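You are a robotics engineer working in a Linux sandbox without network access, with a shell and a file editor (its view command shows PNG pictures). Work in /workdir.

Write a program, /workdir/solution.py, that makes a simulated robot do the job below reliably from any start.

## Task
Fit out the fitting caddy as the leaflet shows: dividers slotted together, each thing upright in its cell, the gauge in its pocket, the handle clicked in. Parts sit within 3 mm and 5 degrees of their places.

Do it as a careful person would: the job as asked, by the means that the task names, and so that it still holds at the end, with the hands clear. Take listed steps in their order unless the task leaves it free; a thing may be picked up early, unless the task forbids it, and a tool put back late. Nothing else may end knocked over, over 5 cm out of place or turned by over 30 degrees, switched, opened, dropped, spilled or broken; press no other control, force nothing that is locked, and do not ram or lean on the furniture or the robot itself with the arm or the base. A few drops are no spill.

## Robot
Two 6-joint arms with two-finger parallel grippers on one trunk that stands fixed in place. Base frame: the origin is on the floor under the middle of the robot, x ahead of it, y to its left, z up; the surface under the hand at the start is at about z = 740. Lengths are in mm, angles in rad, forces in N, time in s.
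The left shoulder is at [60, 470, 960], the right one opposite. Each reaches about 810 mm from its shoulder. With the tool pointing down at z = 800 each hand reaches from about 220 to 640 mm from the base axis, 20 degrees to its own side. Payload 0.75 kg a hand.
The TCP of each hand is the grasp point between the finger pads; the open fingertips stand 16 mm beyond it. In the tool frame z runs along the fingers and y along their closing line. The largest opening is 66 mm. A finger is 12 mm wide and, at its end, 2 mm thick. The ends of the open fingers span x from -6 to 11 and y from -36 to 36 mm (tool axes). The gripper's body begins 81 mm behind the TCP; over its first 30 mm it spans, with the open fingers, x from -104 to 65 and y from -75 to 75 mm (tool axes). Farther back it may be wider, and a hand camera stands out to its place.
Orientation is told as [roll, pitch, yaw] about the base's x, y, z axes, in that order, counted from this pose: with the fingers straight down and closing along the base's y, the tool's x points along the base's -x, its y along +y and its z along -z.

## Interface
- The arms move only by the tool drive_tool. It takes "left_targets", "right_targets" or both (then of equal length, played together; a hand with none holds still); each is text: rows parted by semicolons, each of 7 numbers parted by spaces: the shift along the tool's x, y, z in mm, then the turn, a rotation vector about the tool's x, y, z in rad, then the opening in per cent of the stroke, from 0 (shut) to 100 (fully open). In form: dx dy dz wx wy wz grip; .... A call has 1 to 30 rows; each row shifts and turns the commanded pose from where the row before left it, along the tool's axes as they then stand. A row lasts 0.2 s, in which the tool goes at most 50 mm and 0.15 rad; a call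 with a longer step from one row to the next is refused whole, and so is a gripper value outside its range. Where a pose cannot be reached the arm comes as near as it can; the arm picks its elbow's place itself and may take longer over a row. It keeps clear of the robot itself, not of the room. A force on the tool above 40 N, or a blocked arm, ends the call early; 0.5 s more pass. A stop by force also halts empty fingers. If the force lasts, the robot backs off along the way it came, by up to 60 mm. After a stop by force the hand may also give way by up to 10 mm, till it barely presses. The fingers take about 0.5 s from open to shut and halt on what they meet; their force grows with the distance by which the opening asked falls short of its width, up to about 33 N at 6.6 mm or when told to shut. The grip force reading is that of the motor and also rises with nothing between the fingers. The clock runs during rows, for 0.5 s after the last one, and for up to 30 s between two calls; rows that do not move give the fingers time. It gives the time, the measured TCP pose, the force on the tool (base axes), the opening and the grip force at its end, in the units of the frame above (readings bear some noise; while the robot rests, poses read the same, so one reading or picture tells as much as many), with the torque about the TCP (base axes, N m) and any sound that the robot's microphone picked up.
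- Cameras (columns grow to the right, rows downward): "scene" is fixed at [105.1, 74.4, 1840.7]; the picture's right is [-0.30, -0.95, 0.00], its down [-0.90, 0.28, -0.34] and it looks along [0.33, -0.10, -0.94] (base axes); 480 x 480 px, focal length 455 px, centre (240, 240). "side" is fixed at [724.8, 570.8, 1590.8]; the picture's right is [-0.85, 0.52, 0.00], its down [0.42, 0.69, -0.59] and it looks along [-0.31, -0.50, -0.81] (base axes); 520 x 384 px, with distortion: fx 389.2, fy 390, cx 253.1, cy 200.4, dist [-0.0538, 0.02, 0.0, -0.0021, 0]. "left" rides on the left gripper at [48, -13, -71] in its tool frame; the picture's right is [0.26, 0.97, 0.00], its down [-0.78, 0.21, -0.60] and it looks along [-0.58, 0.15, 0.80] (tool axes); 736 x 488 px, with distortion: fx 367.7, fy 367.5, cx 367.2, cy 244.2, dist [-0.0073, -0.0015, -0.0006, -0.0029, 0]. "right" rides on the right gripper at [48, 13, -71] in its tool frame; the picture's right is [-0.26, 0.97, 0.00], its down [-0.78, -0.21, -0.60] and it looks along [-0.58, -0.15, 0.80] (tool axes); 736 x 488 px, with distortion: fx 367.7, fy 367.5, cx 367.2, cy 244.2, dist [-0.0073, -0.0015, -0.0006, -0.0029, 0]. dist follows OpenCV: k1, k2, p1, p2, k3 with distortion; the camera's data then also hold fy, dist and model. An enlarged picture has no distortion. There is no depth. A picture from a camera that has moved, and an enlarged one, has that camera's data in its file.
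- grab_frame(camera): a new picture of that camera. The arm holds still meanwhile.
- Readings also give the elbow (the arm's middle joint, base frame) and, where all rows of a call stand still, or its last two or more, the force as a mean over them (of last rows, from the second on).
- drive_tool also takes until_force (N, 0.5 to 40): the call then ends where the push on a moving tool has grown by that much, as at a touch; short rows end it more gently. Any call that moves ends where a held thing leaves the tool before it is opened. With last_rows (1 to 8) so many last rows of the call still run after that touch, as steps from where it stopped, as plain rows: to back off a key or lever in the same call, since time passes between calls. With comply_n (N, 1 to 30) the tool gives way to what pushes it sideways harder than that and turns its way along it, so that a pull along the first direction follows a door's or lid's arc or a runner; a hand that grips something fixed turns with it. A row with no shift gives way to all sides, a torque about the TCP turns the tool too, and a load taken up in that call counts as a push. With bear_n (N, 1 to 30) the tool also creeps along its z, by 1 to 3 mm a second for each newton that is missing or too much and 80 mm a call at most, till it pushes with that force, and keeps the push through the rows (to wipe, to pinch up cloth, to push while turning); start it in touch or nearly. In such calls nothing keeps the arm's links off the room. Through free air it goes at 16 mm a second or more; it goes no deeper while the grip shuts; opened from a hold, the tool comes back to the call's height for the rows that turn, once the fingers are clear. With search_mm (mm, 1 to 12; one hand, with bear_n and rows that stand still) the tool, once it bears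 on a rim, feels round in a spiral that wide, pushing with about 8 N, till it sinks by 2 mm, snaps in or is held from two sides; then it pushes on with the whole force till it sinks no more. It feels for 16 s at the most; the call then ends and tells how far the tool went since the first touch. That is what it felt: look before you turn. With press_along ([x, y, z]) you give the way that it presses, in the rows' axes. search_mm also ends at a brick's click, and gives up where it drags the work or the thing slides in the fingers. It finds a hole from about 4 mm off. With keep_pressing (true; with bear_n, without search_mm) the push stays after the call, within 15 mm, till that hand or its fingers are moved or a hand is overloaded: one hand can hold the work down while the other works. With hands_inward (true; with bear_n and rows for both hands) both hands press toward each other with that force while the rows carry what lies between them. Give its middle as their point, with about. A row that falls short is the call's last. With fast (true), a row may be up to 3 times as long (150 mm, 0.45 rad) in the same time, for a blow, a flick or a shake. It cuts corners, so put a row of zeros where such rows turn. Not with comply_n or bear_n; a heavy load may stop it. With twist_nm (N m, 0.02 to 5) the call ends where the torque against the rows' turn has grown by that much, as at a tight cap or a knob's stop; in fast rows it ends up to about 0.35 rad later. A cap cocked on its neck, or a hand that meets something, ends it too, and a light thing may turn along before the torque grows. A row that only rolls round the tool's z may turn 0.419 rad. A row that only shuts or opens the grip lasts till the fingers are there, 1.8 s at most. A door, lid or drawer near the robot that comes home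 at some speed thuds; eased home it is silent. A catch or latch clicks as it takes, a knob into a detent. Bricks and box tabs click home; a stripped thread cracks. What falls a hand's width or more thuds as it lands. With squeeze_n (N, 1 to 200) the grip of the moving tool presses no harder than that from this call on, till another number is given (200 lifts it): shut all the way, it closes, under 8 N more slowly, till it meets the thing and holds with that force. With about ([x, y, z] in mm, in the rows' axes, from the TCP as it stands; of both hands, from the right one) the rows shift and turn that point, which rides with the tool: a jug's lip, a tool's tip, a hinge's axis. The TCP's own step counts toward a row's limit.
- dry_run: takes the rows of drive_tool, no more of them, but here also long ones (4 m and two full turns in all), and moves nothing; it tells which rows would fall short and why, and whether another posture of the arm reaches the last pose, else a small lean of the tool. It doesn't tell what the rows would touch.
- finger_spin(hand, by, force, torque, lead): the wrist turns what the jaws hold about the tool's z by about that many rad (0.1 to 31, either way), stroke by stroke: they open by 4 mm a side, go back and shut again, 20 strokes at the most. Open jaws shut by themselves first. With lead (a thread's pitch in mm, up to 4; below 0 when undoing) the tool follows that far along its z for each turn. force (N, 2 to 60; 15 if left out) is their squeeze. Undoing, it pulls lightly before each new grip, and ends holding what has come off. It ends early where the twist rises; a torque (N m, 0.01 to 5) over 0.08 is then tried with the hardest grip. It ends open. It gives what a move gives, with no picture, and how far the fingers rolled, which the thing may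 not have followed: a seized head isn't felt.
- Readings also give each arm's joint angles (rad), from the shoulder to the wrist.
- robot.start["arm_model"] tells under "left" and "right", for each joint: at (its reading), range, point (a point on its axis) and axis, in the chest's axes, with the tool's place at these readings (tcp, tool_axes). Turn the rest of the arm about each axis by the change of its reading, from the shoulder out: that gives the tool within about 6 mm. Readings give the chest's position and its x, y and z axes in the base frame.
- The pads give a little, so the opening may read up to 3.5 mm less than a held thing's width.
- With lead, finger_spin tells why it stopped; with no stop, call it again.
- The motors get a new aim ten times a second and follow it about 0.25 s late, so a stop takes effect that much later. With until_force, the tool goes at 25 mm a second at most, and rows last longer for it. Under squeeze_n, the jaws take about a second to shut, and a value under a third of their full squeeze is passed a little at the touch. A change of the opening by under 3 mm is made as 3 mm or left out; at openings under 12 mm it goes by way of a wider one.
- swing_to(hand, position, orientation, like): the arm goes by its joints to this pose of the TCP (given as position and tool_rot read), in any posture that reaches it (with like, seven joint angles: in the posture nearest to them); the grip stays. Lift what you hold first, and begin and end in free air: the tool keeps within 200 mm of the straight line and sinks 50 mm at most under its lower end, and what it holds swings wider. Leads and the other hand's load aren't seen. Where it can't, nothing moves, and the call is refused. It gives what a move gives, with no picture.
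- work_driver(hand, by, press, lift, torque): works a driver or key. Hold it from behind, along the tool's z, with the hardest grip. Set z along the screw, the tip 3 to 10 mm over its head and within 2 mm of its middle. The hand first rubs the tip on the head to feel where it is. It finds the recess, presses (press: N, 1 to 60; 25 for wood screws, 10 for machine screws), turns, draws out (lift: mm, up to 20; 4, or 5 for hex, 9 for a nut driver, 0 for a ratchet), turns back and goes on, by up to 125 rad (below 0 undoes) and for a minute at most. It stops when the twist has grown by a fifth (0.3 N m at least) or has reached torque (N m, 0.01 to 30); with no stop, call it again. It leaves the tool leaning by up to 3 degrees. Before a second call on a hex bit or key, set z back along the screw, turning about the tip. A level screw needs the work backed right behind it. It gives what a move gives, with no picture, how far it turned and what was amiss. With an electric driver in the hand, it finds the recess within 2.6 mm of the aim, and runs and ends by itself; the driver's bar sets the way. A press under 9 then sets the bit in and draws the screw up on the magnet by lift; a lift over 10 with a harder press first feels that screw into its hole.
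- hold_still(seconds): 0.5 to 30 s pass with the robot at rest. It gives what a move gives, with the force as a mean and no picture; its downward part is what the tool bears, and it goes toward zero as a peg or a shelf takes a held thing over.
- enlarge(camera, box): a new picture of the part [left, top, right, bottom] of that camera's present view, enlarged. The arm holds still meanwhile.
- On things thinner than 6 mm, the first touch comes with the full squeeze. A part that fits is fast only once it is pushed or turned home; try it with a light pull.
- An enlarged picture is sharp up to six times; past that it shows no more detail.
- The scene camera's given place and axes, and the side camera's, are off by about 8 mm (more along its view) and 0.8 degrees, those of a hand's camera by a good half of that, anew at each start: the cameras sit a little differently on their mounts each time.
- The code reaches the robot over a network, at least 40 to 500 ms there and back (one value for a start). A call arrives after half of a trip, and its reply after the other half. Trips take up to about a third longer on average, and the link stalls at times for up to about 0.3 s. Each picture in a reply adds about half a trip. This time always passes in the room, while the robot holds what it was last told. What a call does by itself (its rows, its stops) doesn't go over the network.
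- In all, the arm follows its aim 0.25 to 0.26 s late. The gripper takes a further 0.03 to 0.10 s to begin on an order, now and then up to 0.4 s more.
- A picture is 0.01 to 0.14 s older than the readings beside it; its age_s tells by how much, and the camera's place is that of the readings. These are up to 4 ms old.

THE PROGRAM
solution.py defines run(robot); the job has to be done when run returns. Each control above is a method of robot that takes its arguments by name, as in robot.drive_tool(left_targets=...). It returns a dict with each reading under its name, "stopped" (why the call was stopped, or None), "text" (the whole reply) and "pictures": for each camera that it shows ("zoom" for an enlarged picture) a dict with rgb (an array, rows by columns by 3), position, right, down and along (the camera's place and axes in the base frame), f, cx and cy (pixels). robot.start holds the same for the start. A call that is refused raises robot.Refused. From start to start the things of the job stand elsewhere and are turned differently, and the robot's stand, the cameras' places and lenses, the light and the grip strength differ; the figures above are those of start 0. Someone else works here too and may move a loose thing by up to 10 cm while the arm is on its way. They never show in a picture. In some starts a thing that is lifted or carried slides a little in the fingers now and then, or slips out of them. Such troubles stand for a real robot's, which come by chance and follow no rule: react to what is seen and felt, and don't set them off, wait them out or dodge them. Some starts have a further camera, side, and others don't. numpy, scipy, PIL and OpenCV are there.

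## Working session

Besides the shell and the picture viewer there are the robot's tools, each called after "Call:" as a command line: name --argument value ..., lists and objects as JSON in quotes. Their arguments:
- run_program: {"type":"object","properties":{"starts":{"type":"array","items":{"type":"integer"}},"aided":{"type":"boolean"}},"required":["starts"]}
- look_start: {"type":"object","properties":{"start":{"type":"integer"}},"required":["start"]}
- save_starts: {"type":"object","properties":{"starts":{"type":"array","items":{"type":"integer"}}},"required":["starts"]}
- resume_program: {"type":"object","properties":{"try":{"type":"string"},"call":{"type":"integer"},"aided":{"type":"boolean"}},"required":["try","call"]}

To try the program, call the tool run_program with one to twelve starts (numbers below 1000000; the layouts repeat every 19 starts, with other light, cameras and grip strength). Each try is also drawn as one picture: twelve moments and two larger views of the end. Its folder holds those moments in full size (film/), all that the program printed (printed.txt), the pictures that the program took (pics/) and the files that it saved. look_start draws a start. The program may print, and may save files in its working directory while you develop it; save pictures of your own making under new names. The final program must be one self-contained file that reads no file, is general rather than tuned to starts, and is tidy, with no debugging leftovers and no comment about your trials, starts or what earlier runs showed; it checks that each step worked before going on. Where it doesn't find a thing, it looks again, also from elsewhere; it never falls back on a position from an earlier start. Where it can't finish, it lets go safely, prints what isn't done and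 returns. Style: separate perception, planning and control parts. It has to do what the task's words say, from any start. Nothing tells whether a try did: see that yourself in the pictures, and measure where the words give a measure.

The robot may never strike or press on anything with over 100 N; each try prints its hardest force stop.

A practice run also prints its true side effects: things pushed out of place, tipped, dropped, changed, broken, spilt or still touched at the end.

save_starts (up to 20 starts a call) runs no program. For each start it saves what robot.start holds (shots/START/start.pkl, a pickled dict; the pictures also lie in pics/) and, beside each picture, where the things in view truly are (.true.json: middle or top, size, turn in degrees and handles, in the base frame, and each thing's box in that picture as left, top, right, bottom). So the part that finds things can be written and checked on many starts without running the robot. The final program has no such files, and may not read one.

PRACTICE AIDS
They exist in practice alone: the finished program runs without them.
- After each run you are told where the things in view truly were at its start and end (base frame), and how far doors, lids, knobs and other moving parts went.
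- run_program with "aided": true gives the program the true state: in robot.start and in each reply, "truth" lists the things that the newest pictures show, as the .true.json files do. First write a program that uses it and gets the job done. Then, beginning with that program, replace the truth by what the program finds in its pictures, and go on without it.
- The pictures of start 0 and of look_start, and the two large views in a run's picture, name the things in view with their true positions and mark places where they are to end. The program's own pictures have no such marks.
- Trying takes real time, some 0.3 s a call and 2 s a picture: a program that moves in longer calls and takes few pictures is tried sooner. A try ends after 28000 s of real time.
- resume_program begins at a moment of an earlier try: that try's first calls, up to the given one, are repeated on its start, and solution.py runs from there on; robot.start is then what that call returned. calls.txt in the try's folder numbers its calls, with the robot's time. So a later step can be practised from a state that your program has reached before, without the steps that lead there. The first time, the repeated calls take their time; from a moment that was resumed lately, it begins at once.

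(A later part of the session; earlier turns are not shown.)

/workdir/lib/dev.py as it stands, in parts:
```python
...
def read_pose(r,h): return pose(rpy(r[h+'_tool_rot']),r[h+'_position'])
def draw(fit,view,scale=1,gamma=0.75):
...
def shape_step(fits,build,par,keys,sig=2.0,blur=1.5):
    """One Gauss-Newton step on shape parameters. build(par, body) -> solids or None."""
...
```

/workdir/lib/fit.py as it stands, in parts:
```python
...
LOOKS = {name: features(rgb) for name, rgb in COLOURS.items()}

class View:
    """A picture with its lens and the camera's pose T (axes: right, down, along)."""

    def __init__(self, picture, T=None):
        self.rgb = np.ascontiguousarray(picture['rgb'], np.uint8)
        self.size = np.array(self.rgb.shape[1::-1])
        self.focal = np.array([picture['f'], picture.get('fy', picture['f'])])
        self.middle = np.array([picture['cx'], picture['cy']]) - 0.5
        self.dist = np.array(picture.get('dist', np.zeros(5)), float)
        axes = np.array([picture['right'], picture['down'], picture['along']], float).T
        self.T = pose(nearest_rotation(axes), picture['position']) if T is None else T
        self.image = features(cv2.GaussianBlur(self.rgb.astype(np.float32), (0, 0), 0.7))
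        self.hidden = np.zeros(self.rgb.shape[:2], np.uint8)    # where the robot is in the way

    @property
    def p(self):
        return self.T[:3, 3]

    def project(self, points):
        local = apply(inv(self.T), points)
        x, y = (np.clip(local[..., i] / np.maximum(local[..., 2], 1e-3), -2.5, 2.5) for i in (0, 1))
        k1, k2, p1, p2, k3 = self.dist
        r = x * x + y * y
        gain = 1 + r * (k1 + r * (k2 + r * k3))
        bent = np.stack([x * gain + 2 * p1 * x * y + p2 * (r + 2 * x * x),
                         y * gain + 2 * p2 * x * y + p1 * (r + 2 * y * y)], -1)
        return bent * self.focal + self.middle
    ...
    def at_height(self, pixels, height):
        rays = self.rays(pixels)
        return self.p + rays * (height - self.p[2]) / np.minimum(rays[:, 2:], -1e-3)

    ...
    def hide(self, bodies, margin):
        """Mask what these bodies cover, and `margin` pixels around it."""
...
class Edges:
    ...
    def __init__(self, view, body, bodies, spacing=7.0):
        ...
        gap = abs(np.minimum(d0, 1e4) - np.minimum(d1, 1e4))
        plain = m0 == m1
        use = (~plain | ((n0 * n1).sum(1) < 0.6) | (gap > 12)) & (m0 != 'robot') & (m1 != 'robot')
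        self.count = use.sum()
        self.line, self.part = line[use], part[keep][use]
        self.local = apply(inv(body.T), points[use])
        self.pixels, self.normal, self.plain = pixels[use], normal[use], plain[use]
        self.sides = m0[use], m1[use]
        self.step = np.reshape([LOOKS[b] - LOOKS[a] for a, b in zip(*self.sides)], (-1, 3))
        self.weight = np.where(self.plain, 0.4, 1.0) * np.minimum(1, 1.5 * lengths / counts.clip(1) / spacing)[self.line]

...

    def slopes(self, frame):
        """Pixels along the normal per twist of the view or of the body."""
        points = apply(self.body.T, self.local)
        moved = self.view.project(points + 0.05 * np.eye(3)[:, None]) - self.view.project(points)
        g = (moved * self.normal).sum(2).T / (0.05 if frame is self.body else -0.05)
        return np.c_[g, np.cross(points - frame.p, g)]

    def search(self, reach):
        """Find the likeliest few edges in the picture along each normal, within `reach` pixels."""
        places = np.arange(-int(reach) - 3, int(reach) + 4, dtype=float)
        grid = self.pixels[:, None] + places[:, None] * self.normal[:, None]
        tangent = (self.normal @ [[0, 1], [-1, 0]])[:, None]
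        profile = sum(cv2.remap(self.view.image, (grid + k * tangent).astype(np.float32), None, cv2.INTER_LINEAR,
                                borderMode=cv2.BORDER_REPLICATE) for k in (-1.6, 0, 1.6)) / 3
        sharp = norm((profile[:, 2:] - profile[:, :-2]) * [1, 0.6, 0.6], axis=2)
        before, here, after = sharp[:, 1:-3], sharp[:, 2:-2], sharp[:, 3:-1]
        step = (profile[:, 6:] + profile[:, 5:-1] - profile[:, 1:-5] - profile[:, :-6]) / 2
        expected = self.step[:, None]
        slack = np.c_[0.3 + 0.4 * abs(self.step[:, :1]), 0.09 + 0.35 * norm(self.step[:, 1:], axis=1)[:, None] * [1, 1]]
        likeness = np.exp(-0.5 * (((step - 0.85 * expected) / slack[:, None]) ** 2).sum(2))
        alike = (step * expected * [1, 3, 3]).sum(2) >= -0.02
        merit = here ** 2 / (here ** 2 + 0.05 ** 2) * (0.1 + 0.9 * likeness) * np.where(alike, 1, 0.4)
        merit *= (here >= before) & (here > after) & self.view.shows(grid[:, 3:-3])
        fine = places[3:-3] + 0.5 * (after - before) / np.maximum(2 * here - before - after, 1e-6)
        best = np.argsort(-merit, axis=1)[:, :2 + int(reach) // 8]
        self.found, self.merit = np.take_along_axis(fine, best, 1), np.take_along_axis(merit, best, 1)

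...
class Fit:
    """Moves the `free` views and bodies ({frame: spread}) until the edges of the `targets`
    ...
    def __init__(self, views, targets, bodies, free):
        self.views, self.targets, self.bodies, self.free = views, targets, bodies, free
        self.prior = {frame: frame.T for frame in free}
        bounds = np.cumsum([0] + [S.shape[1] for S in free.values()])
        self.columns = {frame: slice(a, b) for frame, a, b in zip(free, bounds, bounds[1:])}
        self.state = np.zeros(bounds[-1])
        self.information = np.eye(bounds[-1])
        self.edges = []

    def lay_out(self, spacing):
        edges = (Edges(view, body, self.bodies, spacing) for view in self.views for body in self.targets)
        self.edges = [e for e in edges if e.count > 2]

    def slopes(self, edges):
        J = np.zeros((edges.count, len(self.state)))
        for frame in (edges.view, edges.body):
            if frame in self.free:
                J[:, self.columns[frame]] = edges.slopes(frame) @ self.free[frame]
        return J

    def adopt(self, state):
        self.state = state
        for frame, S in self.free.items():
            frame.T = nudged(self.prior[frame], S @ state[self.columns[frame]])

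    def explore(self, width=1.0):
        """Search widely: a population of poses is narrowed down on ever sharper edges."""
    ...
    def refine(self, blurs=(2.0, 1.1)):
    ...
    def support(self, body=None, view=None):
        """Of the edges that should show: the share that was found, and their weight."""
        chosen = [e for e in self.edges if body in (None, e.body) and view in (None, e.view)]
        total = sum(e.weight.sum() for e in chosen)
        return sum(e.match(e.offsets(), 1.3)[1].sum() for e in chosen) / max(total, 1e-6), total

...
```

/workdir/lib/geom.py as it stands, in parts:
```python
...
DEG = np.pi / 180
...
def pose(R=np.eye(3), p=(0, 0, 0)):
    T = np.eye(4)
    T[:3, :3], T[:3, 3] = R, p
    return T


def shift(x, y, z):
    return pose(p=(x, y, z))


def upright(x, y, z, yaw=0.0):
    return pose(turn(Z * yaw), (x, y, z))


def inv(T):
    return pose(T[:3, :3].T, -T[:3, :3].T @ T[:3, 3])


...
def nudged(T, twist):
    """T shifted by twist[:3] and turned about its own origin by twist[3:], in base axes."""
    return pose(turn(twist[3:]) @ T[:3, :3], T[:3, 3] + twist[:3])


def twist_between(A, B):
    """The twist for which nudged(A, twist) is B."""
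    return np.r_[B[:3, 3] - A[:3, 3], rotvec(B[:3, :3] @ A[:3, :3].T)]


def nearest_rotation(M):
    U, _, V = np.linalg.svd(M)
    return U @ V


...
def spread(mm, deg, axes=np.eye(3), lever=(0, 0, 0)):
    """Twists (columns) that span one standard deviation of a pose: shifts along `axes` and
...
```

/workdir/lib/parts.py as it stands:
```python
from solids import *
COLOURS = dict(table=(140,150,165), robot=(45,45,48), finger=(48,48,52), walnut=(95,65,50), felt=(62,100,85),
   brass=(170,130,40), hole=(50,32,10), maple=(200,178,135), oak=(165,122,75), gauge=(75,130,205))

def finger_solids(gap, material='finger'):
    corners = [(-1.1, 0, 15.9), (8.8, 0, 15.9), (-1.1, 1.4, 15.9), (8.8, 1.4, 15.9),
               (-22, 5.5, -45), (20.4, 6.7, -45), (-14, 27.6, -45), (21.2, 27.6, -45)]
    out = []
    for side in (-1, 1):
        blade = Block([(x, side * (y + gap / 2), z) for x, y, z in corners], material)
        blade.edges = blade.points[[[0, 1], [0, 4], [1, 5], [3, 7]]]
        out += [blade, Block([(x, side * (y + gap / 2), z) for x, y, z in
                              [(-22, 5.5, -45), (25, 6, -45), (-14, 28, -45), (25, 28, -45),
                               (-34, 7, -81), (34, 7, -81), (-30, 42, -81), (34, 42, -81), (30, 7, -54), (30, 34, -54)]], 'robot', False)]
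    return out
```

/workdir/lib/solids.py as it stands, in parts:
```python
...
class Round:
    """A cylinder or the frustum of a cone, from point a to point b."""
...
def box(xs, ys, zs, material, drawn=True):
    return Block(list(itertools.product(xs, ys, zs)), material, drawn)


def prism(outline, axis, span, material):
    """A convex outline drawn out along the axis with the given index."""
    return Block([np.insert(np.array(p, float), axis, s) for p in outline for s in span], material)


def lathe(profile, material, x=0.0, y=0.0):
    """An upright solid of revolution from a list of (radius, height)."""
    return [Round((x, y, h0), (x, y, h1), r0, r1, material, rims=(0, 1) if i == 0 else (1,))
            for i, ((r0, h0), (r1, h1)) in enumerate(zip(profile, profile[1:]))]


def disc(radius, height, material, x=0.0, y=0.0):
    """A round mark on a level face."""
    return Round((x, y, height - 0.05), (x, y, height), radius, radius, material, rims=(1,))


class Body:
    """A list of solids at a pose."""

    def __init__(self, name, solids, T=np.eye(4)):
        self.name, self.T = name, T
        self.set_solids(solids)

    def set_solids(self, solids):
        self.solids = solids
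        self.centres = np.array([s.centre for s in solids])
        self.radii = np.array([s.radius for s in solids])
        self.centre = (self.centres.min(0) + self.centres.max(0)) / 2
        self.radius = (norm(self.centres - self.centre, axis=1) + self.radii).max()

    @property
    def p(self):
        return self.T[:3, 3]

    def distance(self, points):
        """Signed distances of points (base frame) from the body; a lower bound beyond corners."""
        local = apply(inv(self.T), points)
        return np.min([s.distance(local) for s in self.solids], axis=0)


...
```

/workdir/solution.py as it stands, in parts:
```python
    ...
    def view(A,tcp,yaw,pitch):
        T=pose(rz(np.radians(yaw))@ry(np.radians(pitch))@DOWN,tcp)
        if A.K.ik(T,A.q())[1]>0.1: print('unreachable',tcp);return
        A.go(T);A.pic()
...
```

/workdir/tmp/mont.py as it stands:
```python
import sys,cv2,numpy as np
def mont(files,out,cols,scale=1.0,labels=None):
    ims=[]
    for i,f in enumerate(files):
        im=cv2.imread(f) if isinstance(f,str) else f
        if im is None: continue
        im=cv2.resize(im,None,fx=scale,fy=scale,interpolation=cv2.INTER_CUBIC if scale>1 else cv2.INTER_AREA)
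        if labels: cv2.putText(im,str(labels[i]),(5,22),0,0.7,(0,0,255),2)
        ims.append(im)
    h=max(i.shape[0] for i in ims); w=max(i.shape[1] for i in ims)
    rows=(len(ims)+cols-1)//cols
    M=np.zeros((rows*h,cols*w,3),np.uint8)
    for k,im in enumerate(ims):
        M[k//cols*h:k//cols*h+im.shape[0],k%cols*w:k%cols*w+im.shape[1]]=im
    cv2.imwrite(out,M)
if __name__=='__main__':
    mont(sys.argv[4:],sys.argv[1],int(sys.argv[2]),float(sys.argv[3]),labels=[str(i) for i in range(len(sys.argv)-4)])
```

View /workdir/tmp/a.png

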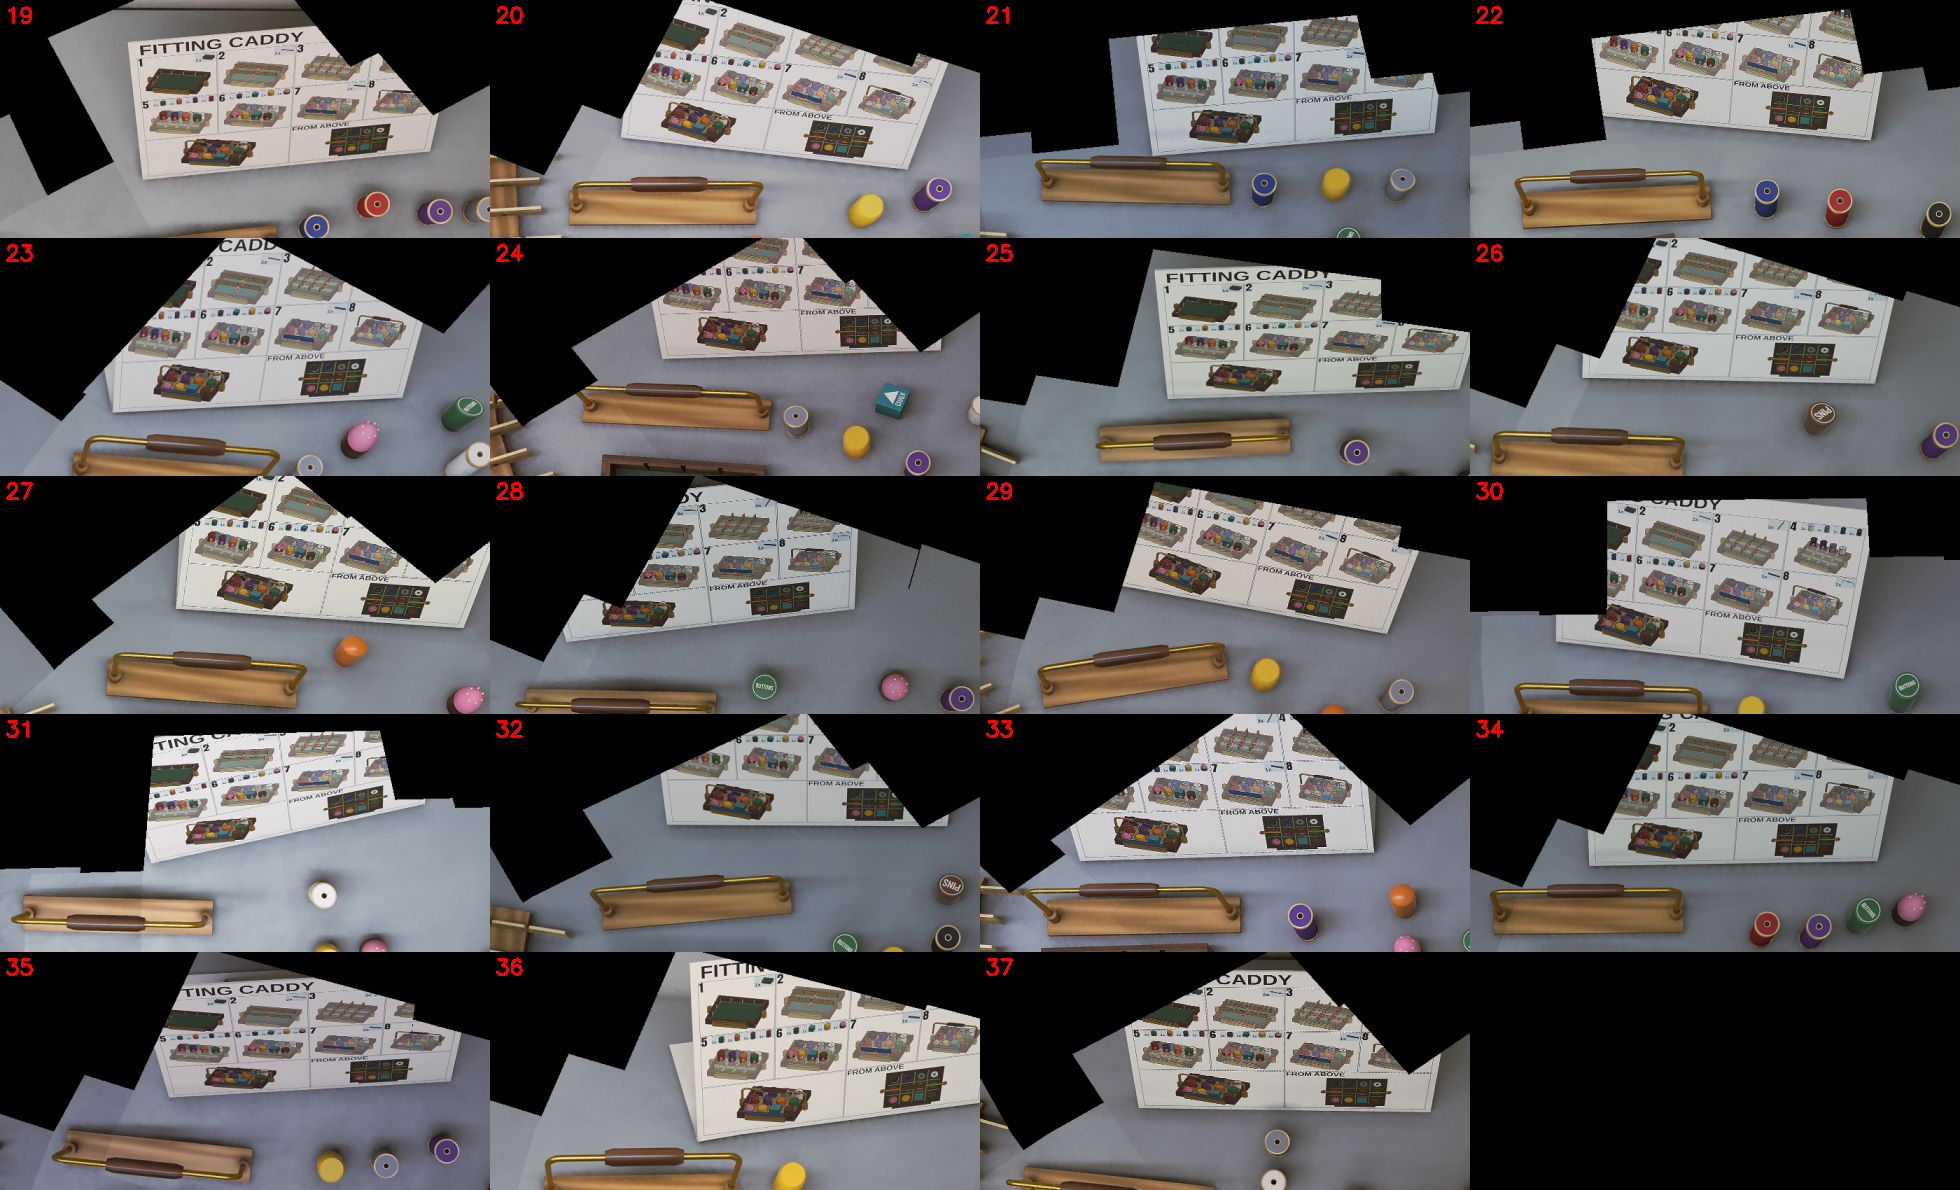

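```bash
cd /workdir && python - <<'E'
s=open('lib/fit.py').read()
s=s.replace("""        self.step = np.reshape([LOOKS[b] - LOOKS[a] for a, b in zip(*self.sides)], (-1, 3))
""","""        self.step = looks(m1[use], n1[use]) - looks(m0[use], n0[use])
""")
s=s.replace("""class View:""",'''def looks(materials, normals):
    """The features expected of these faces: the light comes from above."""
    plain = np.reshape([LOOKS[m] for m in materials], (-1, 3))
    return plain + 0.35 * (np.maximum(normals[:, 2:], 0) - 1) * X


class View:''',1)
s=s.replace("slack = np.c_[0.3 + 0.4 * abs(self.step[:, :1]), 0.09 + 0.35 *","slack = np.c_[0.45 + 0.4 * abs(self.step[:, :1]), 0.12 + 0.4 *")
open('lib/fit.py','w').write(s)
E
cat > tmp/shapes.py <<'E'
import sys;sys.path.insert(0,'lib');sys.path.insert(0,'tmp')
import parts
parts.COLOURS.update(beige=(215,190,145),black=(45,43,48),blue=(60,80,160),grey=(140,143,158),white=(225,222,220),red=(180,50,58),purple=(110,65,160),
  orange=(225,130,50),green=(65,130,85),pink=(220,150,185),yellow=(220,190,70),teal=(50,140,160),brown=(115,80,60))
from dev import *
import os
par=dict(rf=3.5,rb=15.6,rl=14.6,rr=4.6,rh=3.0, nb=16.5,nh=38,nc=52,nt=6, bb=18,bh=38,bro=16.6,bri=15.6, pr=19,pb=18.6,ph=40,pH=50,pro=16.6,pri=15.6,
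 yr=19,yh=40,yH=44,yt=16, cw=18,cH=46, kr=19.5,kh=28,k0=19,k1=17,k2=12,k3=4,kH=46,
 nw=2.4,nd=14,nc2=1.5,nch=2.5, Rw=45,R0=-21,R1=231,RH=16, hr=4,hH=100,hb=15,gr=10,gl=50,gl2=42,gr2=7.5, sl=140,sw=22,sH=6,br=8,bH=22)
if os.path.exists('tmp/par.json'): par.update(json.load(open('tmp/par.json')))
def plate(g,L,cuts,up):
    H=28;S=[];z=(lambda h:h) if up else (lambda h:H-h)
    st=[None,*cuts,None];d=H-g.nd
    S.append(prism([(-L,z(0)),(L,z(0)),(L,z(d)),(-L,z(d))],1,(-2,2),'maple'))
    for a,b in zip(st,st[1:]):
        o=[(-L,d),(-L,H)] if a is None else [(a+g.nw,d),(a+g.nw,H-g.nch),(a+g.nw+g.nc2,H)]
        o+=[(L,d),(L,H)] if b is None else [(b-g.nw,d),(b-g.nw,H-g.nch),(b-g.nw-g.nc2,H)]
        S.append(prism([(x,z(h)) for x,h in o],1,(-2,2),'maple'))
    return S
def build(p,body):
    n=body if isinstance(body,str) else body.name
    g=type('p',(),p)
    if n in('black','blue','grey','white','red','purple'):
        return lathe([(17,0),(17,g.rf)],'beige')+lathe([(g.rb,g.rf),(g.rb,55-g.rf)],n)+lathe([(17,55-g.rf),(17,55)],'beige')+[disc(g.rl,55.02,n),disc(g.rr,55.04,'beige'),disc(g.rh,55.06,'hole')]
    if n=='orange': return lathe([(g.nb,0),(g.nb,g.nh)],n)+lathe([(17.5,g.nh),(17.5,g.nc),(g.nt,57)],n)
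    if n=='green': return lathe([(g.bb,0),(g.bb,g.bh)],n)+lathe([(19,g.bh),(19,48)],n)+[disc(g.bro,48.02,'white'),disc(g.bri,48.04,n)]
    if n=='brown': return lathe([(g.pb,0),(g.pb,g.ph)],n)+lathe([(g.pr,g.ph),(g.pr,g.pH)],n)+[disc(g.pro,g.pH+.02,'white'),disc(g.pri,g.pH+.04,n)]
    if n=='yellow': return lathe([(g.yr,0),(g.yr,g.yh),(g.yt,g.yH)],n)
    if n=='teal': return [box((-g.cw,g.cw),(-g.cw,g.cw),(0,g.cH),n)]
    if n=='pink':
        d=g.kH-g.kh
        return lathe([(g.kr,0),(g.kr,g.kh)],'walnut')+lathe([(g.k0,g.kh),(g.k1,g.kh+.45*d),(g.k2,g.kh+.8*d),(g.k3,g.kH)],n)
    if n[:4]=='long': return plate(g,105.5,(-52,0,52),True)
    if n[:5]=='short': return plate(g,79.5,(-26,26),False)
    if n=='gauge': return [box((-75,75),(-1.5,1.5),(0,32),'gauge')]
    if n=='rack': return [box((-g.Rw,g.Rw),(g.R0,g.R1),(0,g.RH),'oak')]
    if n=='stand': return [box((-g.sl,g.sl),(-g.sw,g.sw),(0,g.sH),'oak')]+sum((lathe([(g.br,g.sH),(g.br,g.bH)],'oak',s*124) for s in(-1,1)),[])
    if n=='handle':
        S=[Round((-g.gl2,0,g.hH),(g.gl2,0,g.hH),g.gr,g.gr,'walnut',())]
        for s in(-1,1):
            path=[(124,6)]+[(124-g.hb+g.hb*np.cos(a),g.hH-g.hb+g.hb*np.sin(a)) for a in np.linspace(0,np.pi/2,4)]+[(g.gl,g.hH)]
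            S+=[Round((s*a[0],0,a[1]),(s*b[0],0,b[1]),g.hr,g.hr,'brass',()) for a,b in zip(path,path[1:])]
            S.append(Round((s*g.gl2,0,g.hH),(s*g.gl,0,g.hH),g.gr,g.gr2,'walnut',(1,)))
        return S
    if n=='caddy' and isinstance(body,str):
        import cad0;return cad0.build(cad0.par,type('b',(),{'name':'caddy'}))
def B(n,x,y,yaw=0,z=740): return Body(n,build(par,n),upright(x,y,z,yaw*DEG))
def world():
    W=[B('black',405,-352),B('blue',290,-38),B('grey',610,-123),B('white',556,-119),B('red',508,-319),B('purple',533,-397),B('orange',412,-76),B('green',526,-231),B('pink',277,-343)]
    W+=[B('long1',534,384,-105,746),B('long2',656,351,-105,746),B('short1',493,395,-105,746),B('short2',574,373,-105,746),B('short3',615,362,-105,746),B('gauge',453,406,-105,746),B('rack',453,406,-105)]
    c=B('caddy',383,141,-92);c.T=c.T@shift(0,5,0);return W+[c]
if __name__=='__main__':
    L=pickle.load(open('runs/006_start18/log.pkl','rb'))
    V=[View(e[-1]) for e in L if e[0]=='zoom' and e[1]=='scene'];W=world()
    f=Fit([V[3]],W,W,{V[3]:spread(8,.8)}).explore().refine();print(f.support(),f.state)
    for v in V[:3]: v.T=V[3].T@inv(f.prior[V[3]])@v.T
    s=1/.85
    print('yellow',V[3].at_height([180*s,120*s],785),'teal',V[3].at_height([210*s,195*s],786),'brown',V[3].at_height([299*s,221*s],790))
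    print('stand',V[1].at_height([[25*s,195*s],[30*s,250*s],[312*s,156*s],[322*s,208*s]],746))
    g=Fit(V,W,W,{});g.lay_out(7);[e.search(4) for e in g.edges]
    mont([draw(g,v,2) for v in V[2:]],'tmp/a.png',2,1)
E
sed -n '1,/^    return S/p' tmp/cad.py | sed 's/^par=.*/par=dict(ox=114,oy=88,wx=106,wy=80,ix=102,iy=76,H=36,Hl=36,fl=6,g=2.6,cw=1.3,ch=2.5,px=52,py=26,sx=124,sr=10,sh=4.5,sz0=5,sz1=36,kx=79.5,ky=98,ki=95.4,kj=90.8,kz0=5,kz1=34,kxi=75.8)/' > tmp/cad0.py; python tmp/shapes.py
```

```text
(np.float64(0.45466790278086694), np.float64(727.5779345070958)) [-0.76  0.34 -1.37 -0.24  0.44 -1.02]
yellow [[ 311.81 -227.51  785.  ]] teal [[ 427.61 -205.13  786.  ]] brown [[491.56 -90.9  790.  ]]
stand [[501.73 -27.44 746.  ]
 [551.11 -34.06 746.  ]
 [526.78 238.77 746.  ]
 [574.62 234.57 746.  ]]
```

View /workdir/tmp/a.png

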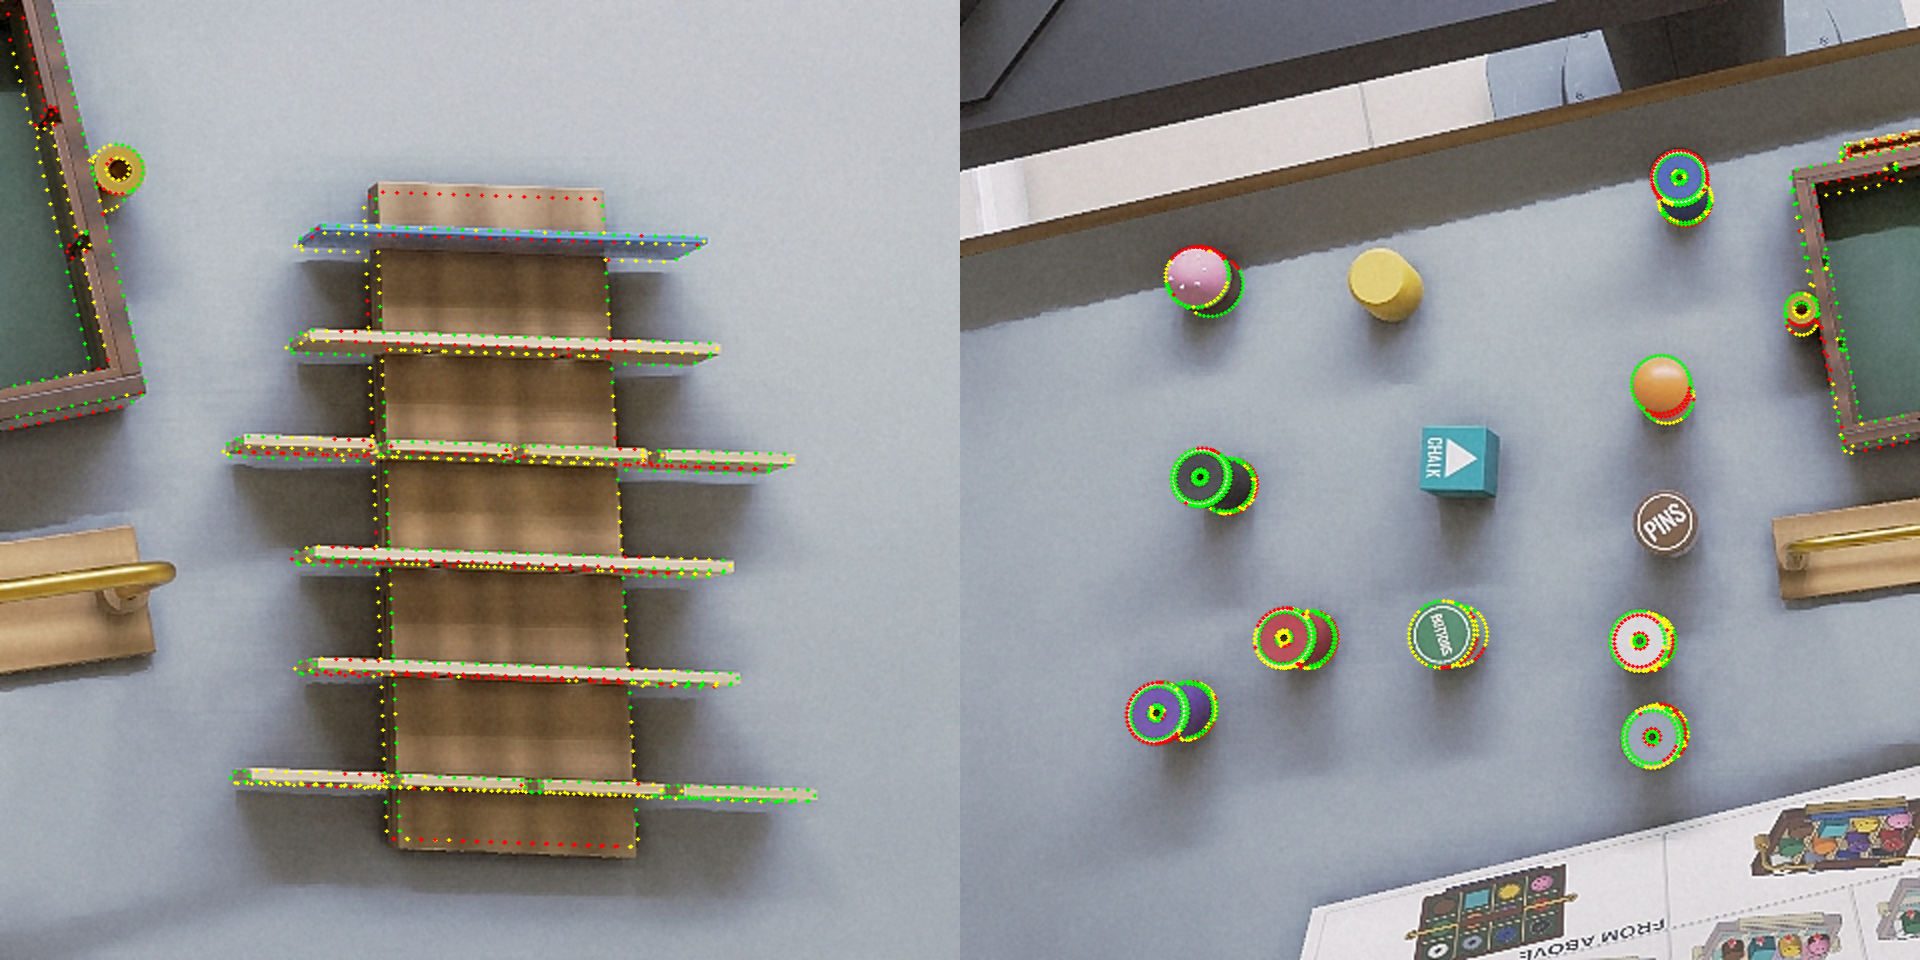

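```bash
cd /workdir && python - <<'E'
s=open('lib/geom.py').read()
s+='''

class Frame:
    """A pose T that may ride on another frame."""

    def __init__(self, T=np.eye(4), parent=None):
        self.parent = parent
        self.T = T

    @property
    def T(self):
        return self.parent.T @ self.local if self.parent else self.local

    @T.setter
    def T(self, T):
        self.local = inv(self.parent.T) @ T if self.parent else T

    @property
    def p(self):
        return self.T[:3, 3]

    def ride(self, parent):
        T, self.parent = self.T, parent
        self.T = T

    def chain(self):
        return [self] + (self.parent.chain() if self.parent else [])
'''
open('lib/geom.py','w').write(s)
s=open('lib/solids.py').read()
s=s.replace('''class Body:
    """A list of solids at a pose."""

    def __init__(self, name, solids, T=np.eye(4)):
        self.name, self.T = name, T
''','''class Body(Frame):
    """A list of solids at a pose."""

    def __init__(self, name, solids, T=np.eye(4), parent=None):
        super().__init__(T, parent)
        self.name = name
''').replace('''    @property
    def p(self):
        return self.T[:3, 3]

''','')
open('lib/solids.py','w').write(s)
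s=open('lib/fit.py').read()
s=s.replace('''class View:
    """A picture with its lens and the camera's pose T (axes: right, down, along)."""

    def __init__(self, picture, T=None):
''','''def camera_pose(picture):
    axes = np.array([picture['right'], picture['down'], picture['along']], float).T
    return pose(nearest_rotation(axes), picture['position'])


class View(Frame):
    """A picture with its lens; it rides on the camera's frame (axes: right, down, along)."""

    def __init__(self, picture, camera=None):
        super().__init__(camera.T if camera else camera_pose(picture), camera)
''').replace('''        axes = np.array([picture['right'], picture['down'], picture['along']], float).T
        self.T = pose(nearest_rotation(axes), picture['position']) if T is None else T
''','').replace('''    @property
    def p(self):
        return self.T[:3, 3]

''','')
s=s.replace('''    def slopes(self, frame):
        """Pixels along the normal per twist of the view or of the body."""
''','''    def slopes(self, frame):
        """Pixels along the normal per twist of a frame that carries the view or the body."""
        sign = (frame in self.body.chain()) - (frame in self.view.chain())
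''').replace("(0.05 if frame is self.body else -0.05)","0.05 * sign")
s=s.replace("self.prior = {frame: frame.T for frame in free}","self.prior = {frame: (frame.T, frame.local @ inv(frame.T)) for frame in free}")
s=s.replace("for frame in (edges.view, edges.body):","for frame in edges.view.chain() + edges.body.chain():")
s=s.replace("            frame.T = nudged(self.prior[frame], S @ state[self.columns[frame]])","            T, to_parent = self.prior[frame]\n            frame.local = to_parent @ nudged(T, S @ state[self.columns[frame]])")
open('lib/fit.py','w').write(s)
E
cat > tmp/bundle.py <<'E'
import sys;sys.path.insert(0,'lib');sys.path.insert(0,'tmp')
from shapes import *
par.update(R0=-26,R1=236) if not os.path.exists('tmp/par.json') else 0
L=pickle.load(open('runs/006_start18/log.pkl','rb'))
W=world()+[B('yellow',311.8,-227.5),B('teal',427.6,-205,-12),B('brown',491.5,-91),B('stand',538.5,103,-95.3),B('handle',538.5,103,-95.3)]
N={b.name:b for b in W};N['handle'].ride(N['stand'])
views=[];cams=[];sc=None
for e in L:
    if e[0]=='zoom' and e[1]=='scene':
        sc=sc or Frame(camera_pose(e[-1]));views.append(View(e[-1],sc))
flat=lambda mm,deg:spread(mm,deg)[:,[0,1,5]]
known=[b for b in W if b.name not in('yellow','teal','brown','stand','handle')]
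Fit(views,known,W,{sc:spread(8,.8)}).explore().refine()
for n in('yellow','teal','brown'): Fit(views,[N[n]],W,{N[n]:flat(3,8)}).explore().refine()
Fit(views,[N['stand']],W,{N['stand']:flat(3,1)}).explore().refine()
free={sc:spread(5,.5)}
mount=np.array([-11.2,2.3,2.8,.18*DEG,0,-.12*DEG])
for e in L:
    if e[0]=='pic':
        h=e[1];Tr=read_pose(e[3],h);hand=Frame(Tr);X0=inv(Tr)@camera_pose(e[-1])
        cam=Frame(Tr@(nudged(X0,mount) if h=='left' else X0),hand);v=View(e[-1],cam)
        fing=Body('f',finger_solids(66,'robot'),Tr,hand);v.hide([fing],6 if h=='left' else 18)
        f=Fit([v],W,W,{hand:spread(6,2.5)}).explore().refine();tw=twist_between(Tr,hand.T);print(len(views),h,tw[:3],tw[3:]/DEG,np.round(f.support(),2))
        views.append(v);free[hand]=spread(3,1)
    elif e[0]=='zoom' and e[1]!='scene':
        v=View(e[-1],cam);v.hide([fing],14 if h=='left' else 45);views.append(v)
for b in W:
    if b.name!='handle': free[b]=flat(.5,.5) if b in known else flat(2,2)
free[N['handle']]=spread(.3,1)[:,[0,1,3]]
pickle.dump((W,views,free),open('tmp/bundle.pkl','wb'))
f=Fit(views,W,W,free)
for bl in (6,5,4,3,3,2,2,1.5,1.5): o=shape_step([f],build,par,list(par),blur=bl,sig=1.5)
print(o);json.dump(par,open('tmp/par.json','w'))
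f.refine();print({b.name:round(float(f.support(b)[0]),2) for b in W})
mont([draw(f,views[i]) for i in (4,6,7,9,11,13,16,17,21,23,24,26)],'tmp/a.png',3,.85)
pickle.dump((W,views,free),open('tmp/bundle.pkl','wb'))
E
time python tmp/bundle.py
```

```text
4 right [ 0.08 -2.85 -0.8 ] [-0.8   0.89  0.45] [  0.53 590.49]
5 right [ 3.06 -1.43 -2.1 ] [-1.02  0.32  0.02] [  0.54 307.74]
8 right [ 1.08 -0.35 -3.65] [-0.57  0.62  0.69] [  0.5  592.93]
10 right [ 1.1  -2.79 -1.37] [-0.54  1.25  0.66] [  0.62 290.15]
12 right [-0.06  0.61 -4.79] [-1.17 -0.08 -0.02] [  0.41 576.83]
14 right [ 2.08 -1.99 -3.49] [-0.89  0.67  0.5 ] [  0.46 775.3 ]
15 right [-0.32 -0.37 -0.54] [-1.27 -1.42  0.6 ] [  0.38 615.05]
16 right [ 1.52  2.49 -0.13] [-1.36  0.1   0.56] [  0.44 204.31]
17 right [ 1.06  1.13 -5.62] [-1.64 -0.56 -0.49] [  0.4  657.66]
18 left [ 0.64  3.37 -0.83] [-0.91  2.38  4.47] [  0.42 652.49]
20 left [ 0.89 -0.3   1.28] [-2.33  1.75  3.57] [  0.36 905.13]
22 left [ 4.05  4.47 -0.49] [-0.55  3.3   5.5 ] [  0.39 604.34]
25 left [-0.47  0.2   0.73] [-2.23  1.27  4.05] [  0.52 550.74]
27 left [ 2.44 -0.54  2.49] [-2.5   0.67  3.42] [  0.41 916.64]
29 left [-2.17  0.66 -1.22] [-2.22  0.85  3.75] [   0.36 1032.08]
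31 left [ 3.45 -0.13  5.83] [-1.93  1.73  4.09] [  0.38 740.72]
rf=4.24(0.07) rb=15.52(0.05) rl=14.76(0.07) rr=4.59(0.13) rh=3.24(0.19) nb=16.26(0.10) nh=35.16(0.53) nc=49.16(0.25) nt=4.10(0.67) bb=18.00(0.11) bh=38.85(0.60) bro=16.17(0.17) bri=15.02(0.17) pr=18.53(0.12) pb=17.90(0.12) ph=35.98(0.99) pH=43.96(0.16) pro=16.28(0.13) pri=14.97(0.13) yr=18.78(0.16) yh=39.01(0.63) yH=43.90(0.76) yt=16.38(0.39) cw=18.71(0.06) cH=47.49(0.16) kr=19.26(0.14) kh=22.87(0.33) k0=19.33(0.12) k1=17.65(0.16) k2=14.12(0.40) k3=4.12(1.49) kH=45.30(0.83) nw=2.52(0.10) nd=14.45(0.22) nc2=0.75(0.23) nch=2.95(0.98) Rw=44.89(0.09) R0=-25.17(0.52) R1=235.14(0.59) RH=13.38(0.18) hr=3.67(0.03) hH=104.01(0.13) hb=17.42(0.27) gr=10.20(0.05) gl=49.71(0.21) gl2=39.82(0.78) gr2=7.67(0.21) sl=134.84(0.12) sw=24.86(0.08) sH=5.13(0.13) br=8.81(0.10) bH=21.75(0.20)
{'black': 0.71, 'blue': 0.48, 'grey': 0.47, 'white': 0.53, 'red': 0.65, 'purple': 0.57, 'orange': 0.56, 'green': 0.45, 'pink': 0.56, 'long1': 0.5, 'long2': 0.56, 'short1': 0.47, 'short2': 0.44, 'short3': 0.5, 'gauge': 0.48, 'rack': 0.48, 'caddy': 0.49, 'yellow': 0.63, 'teal': 0.63, 'brown': 0.57, 'stand': 0.58, 'handle': 0.74}
real	1m3.983s
user	1m45.056s
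sys	0m1.343s
```

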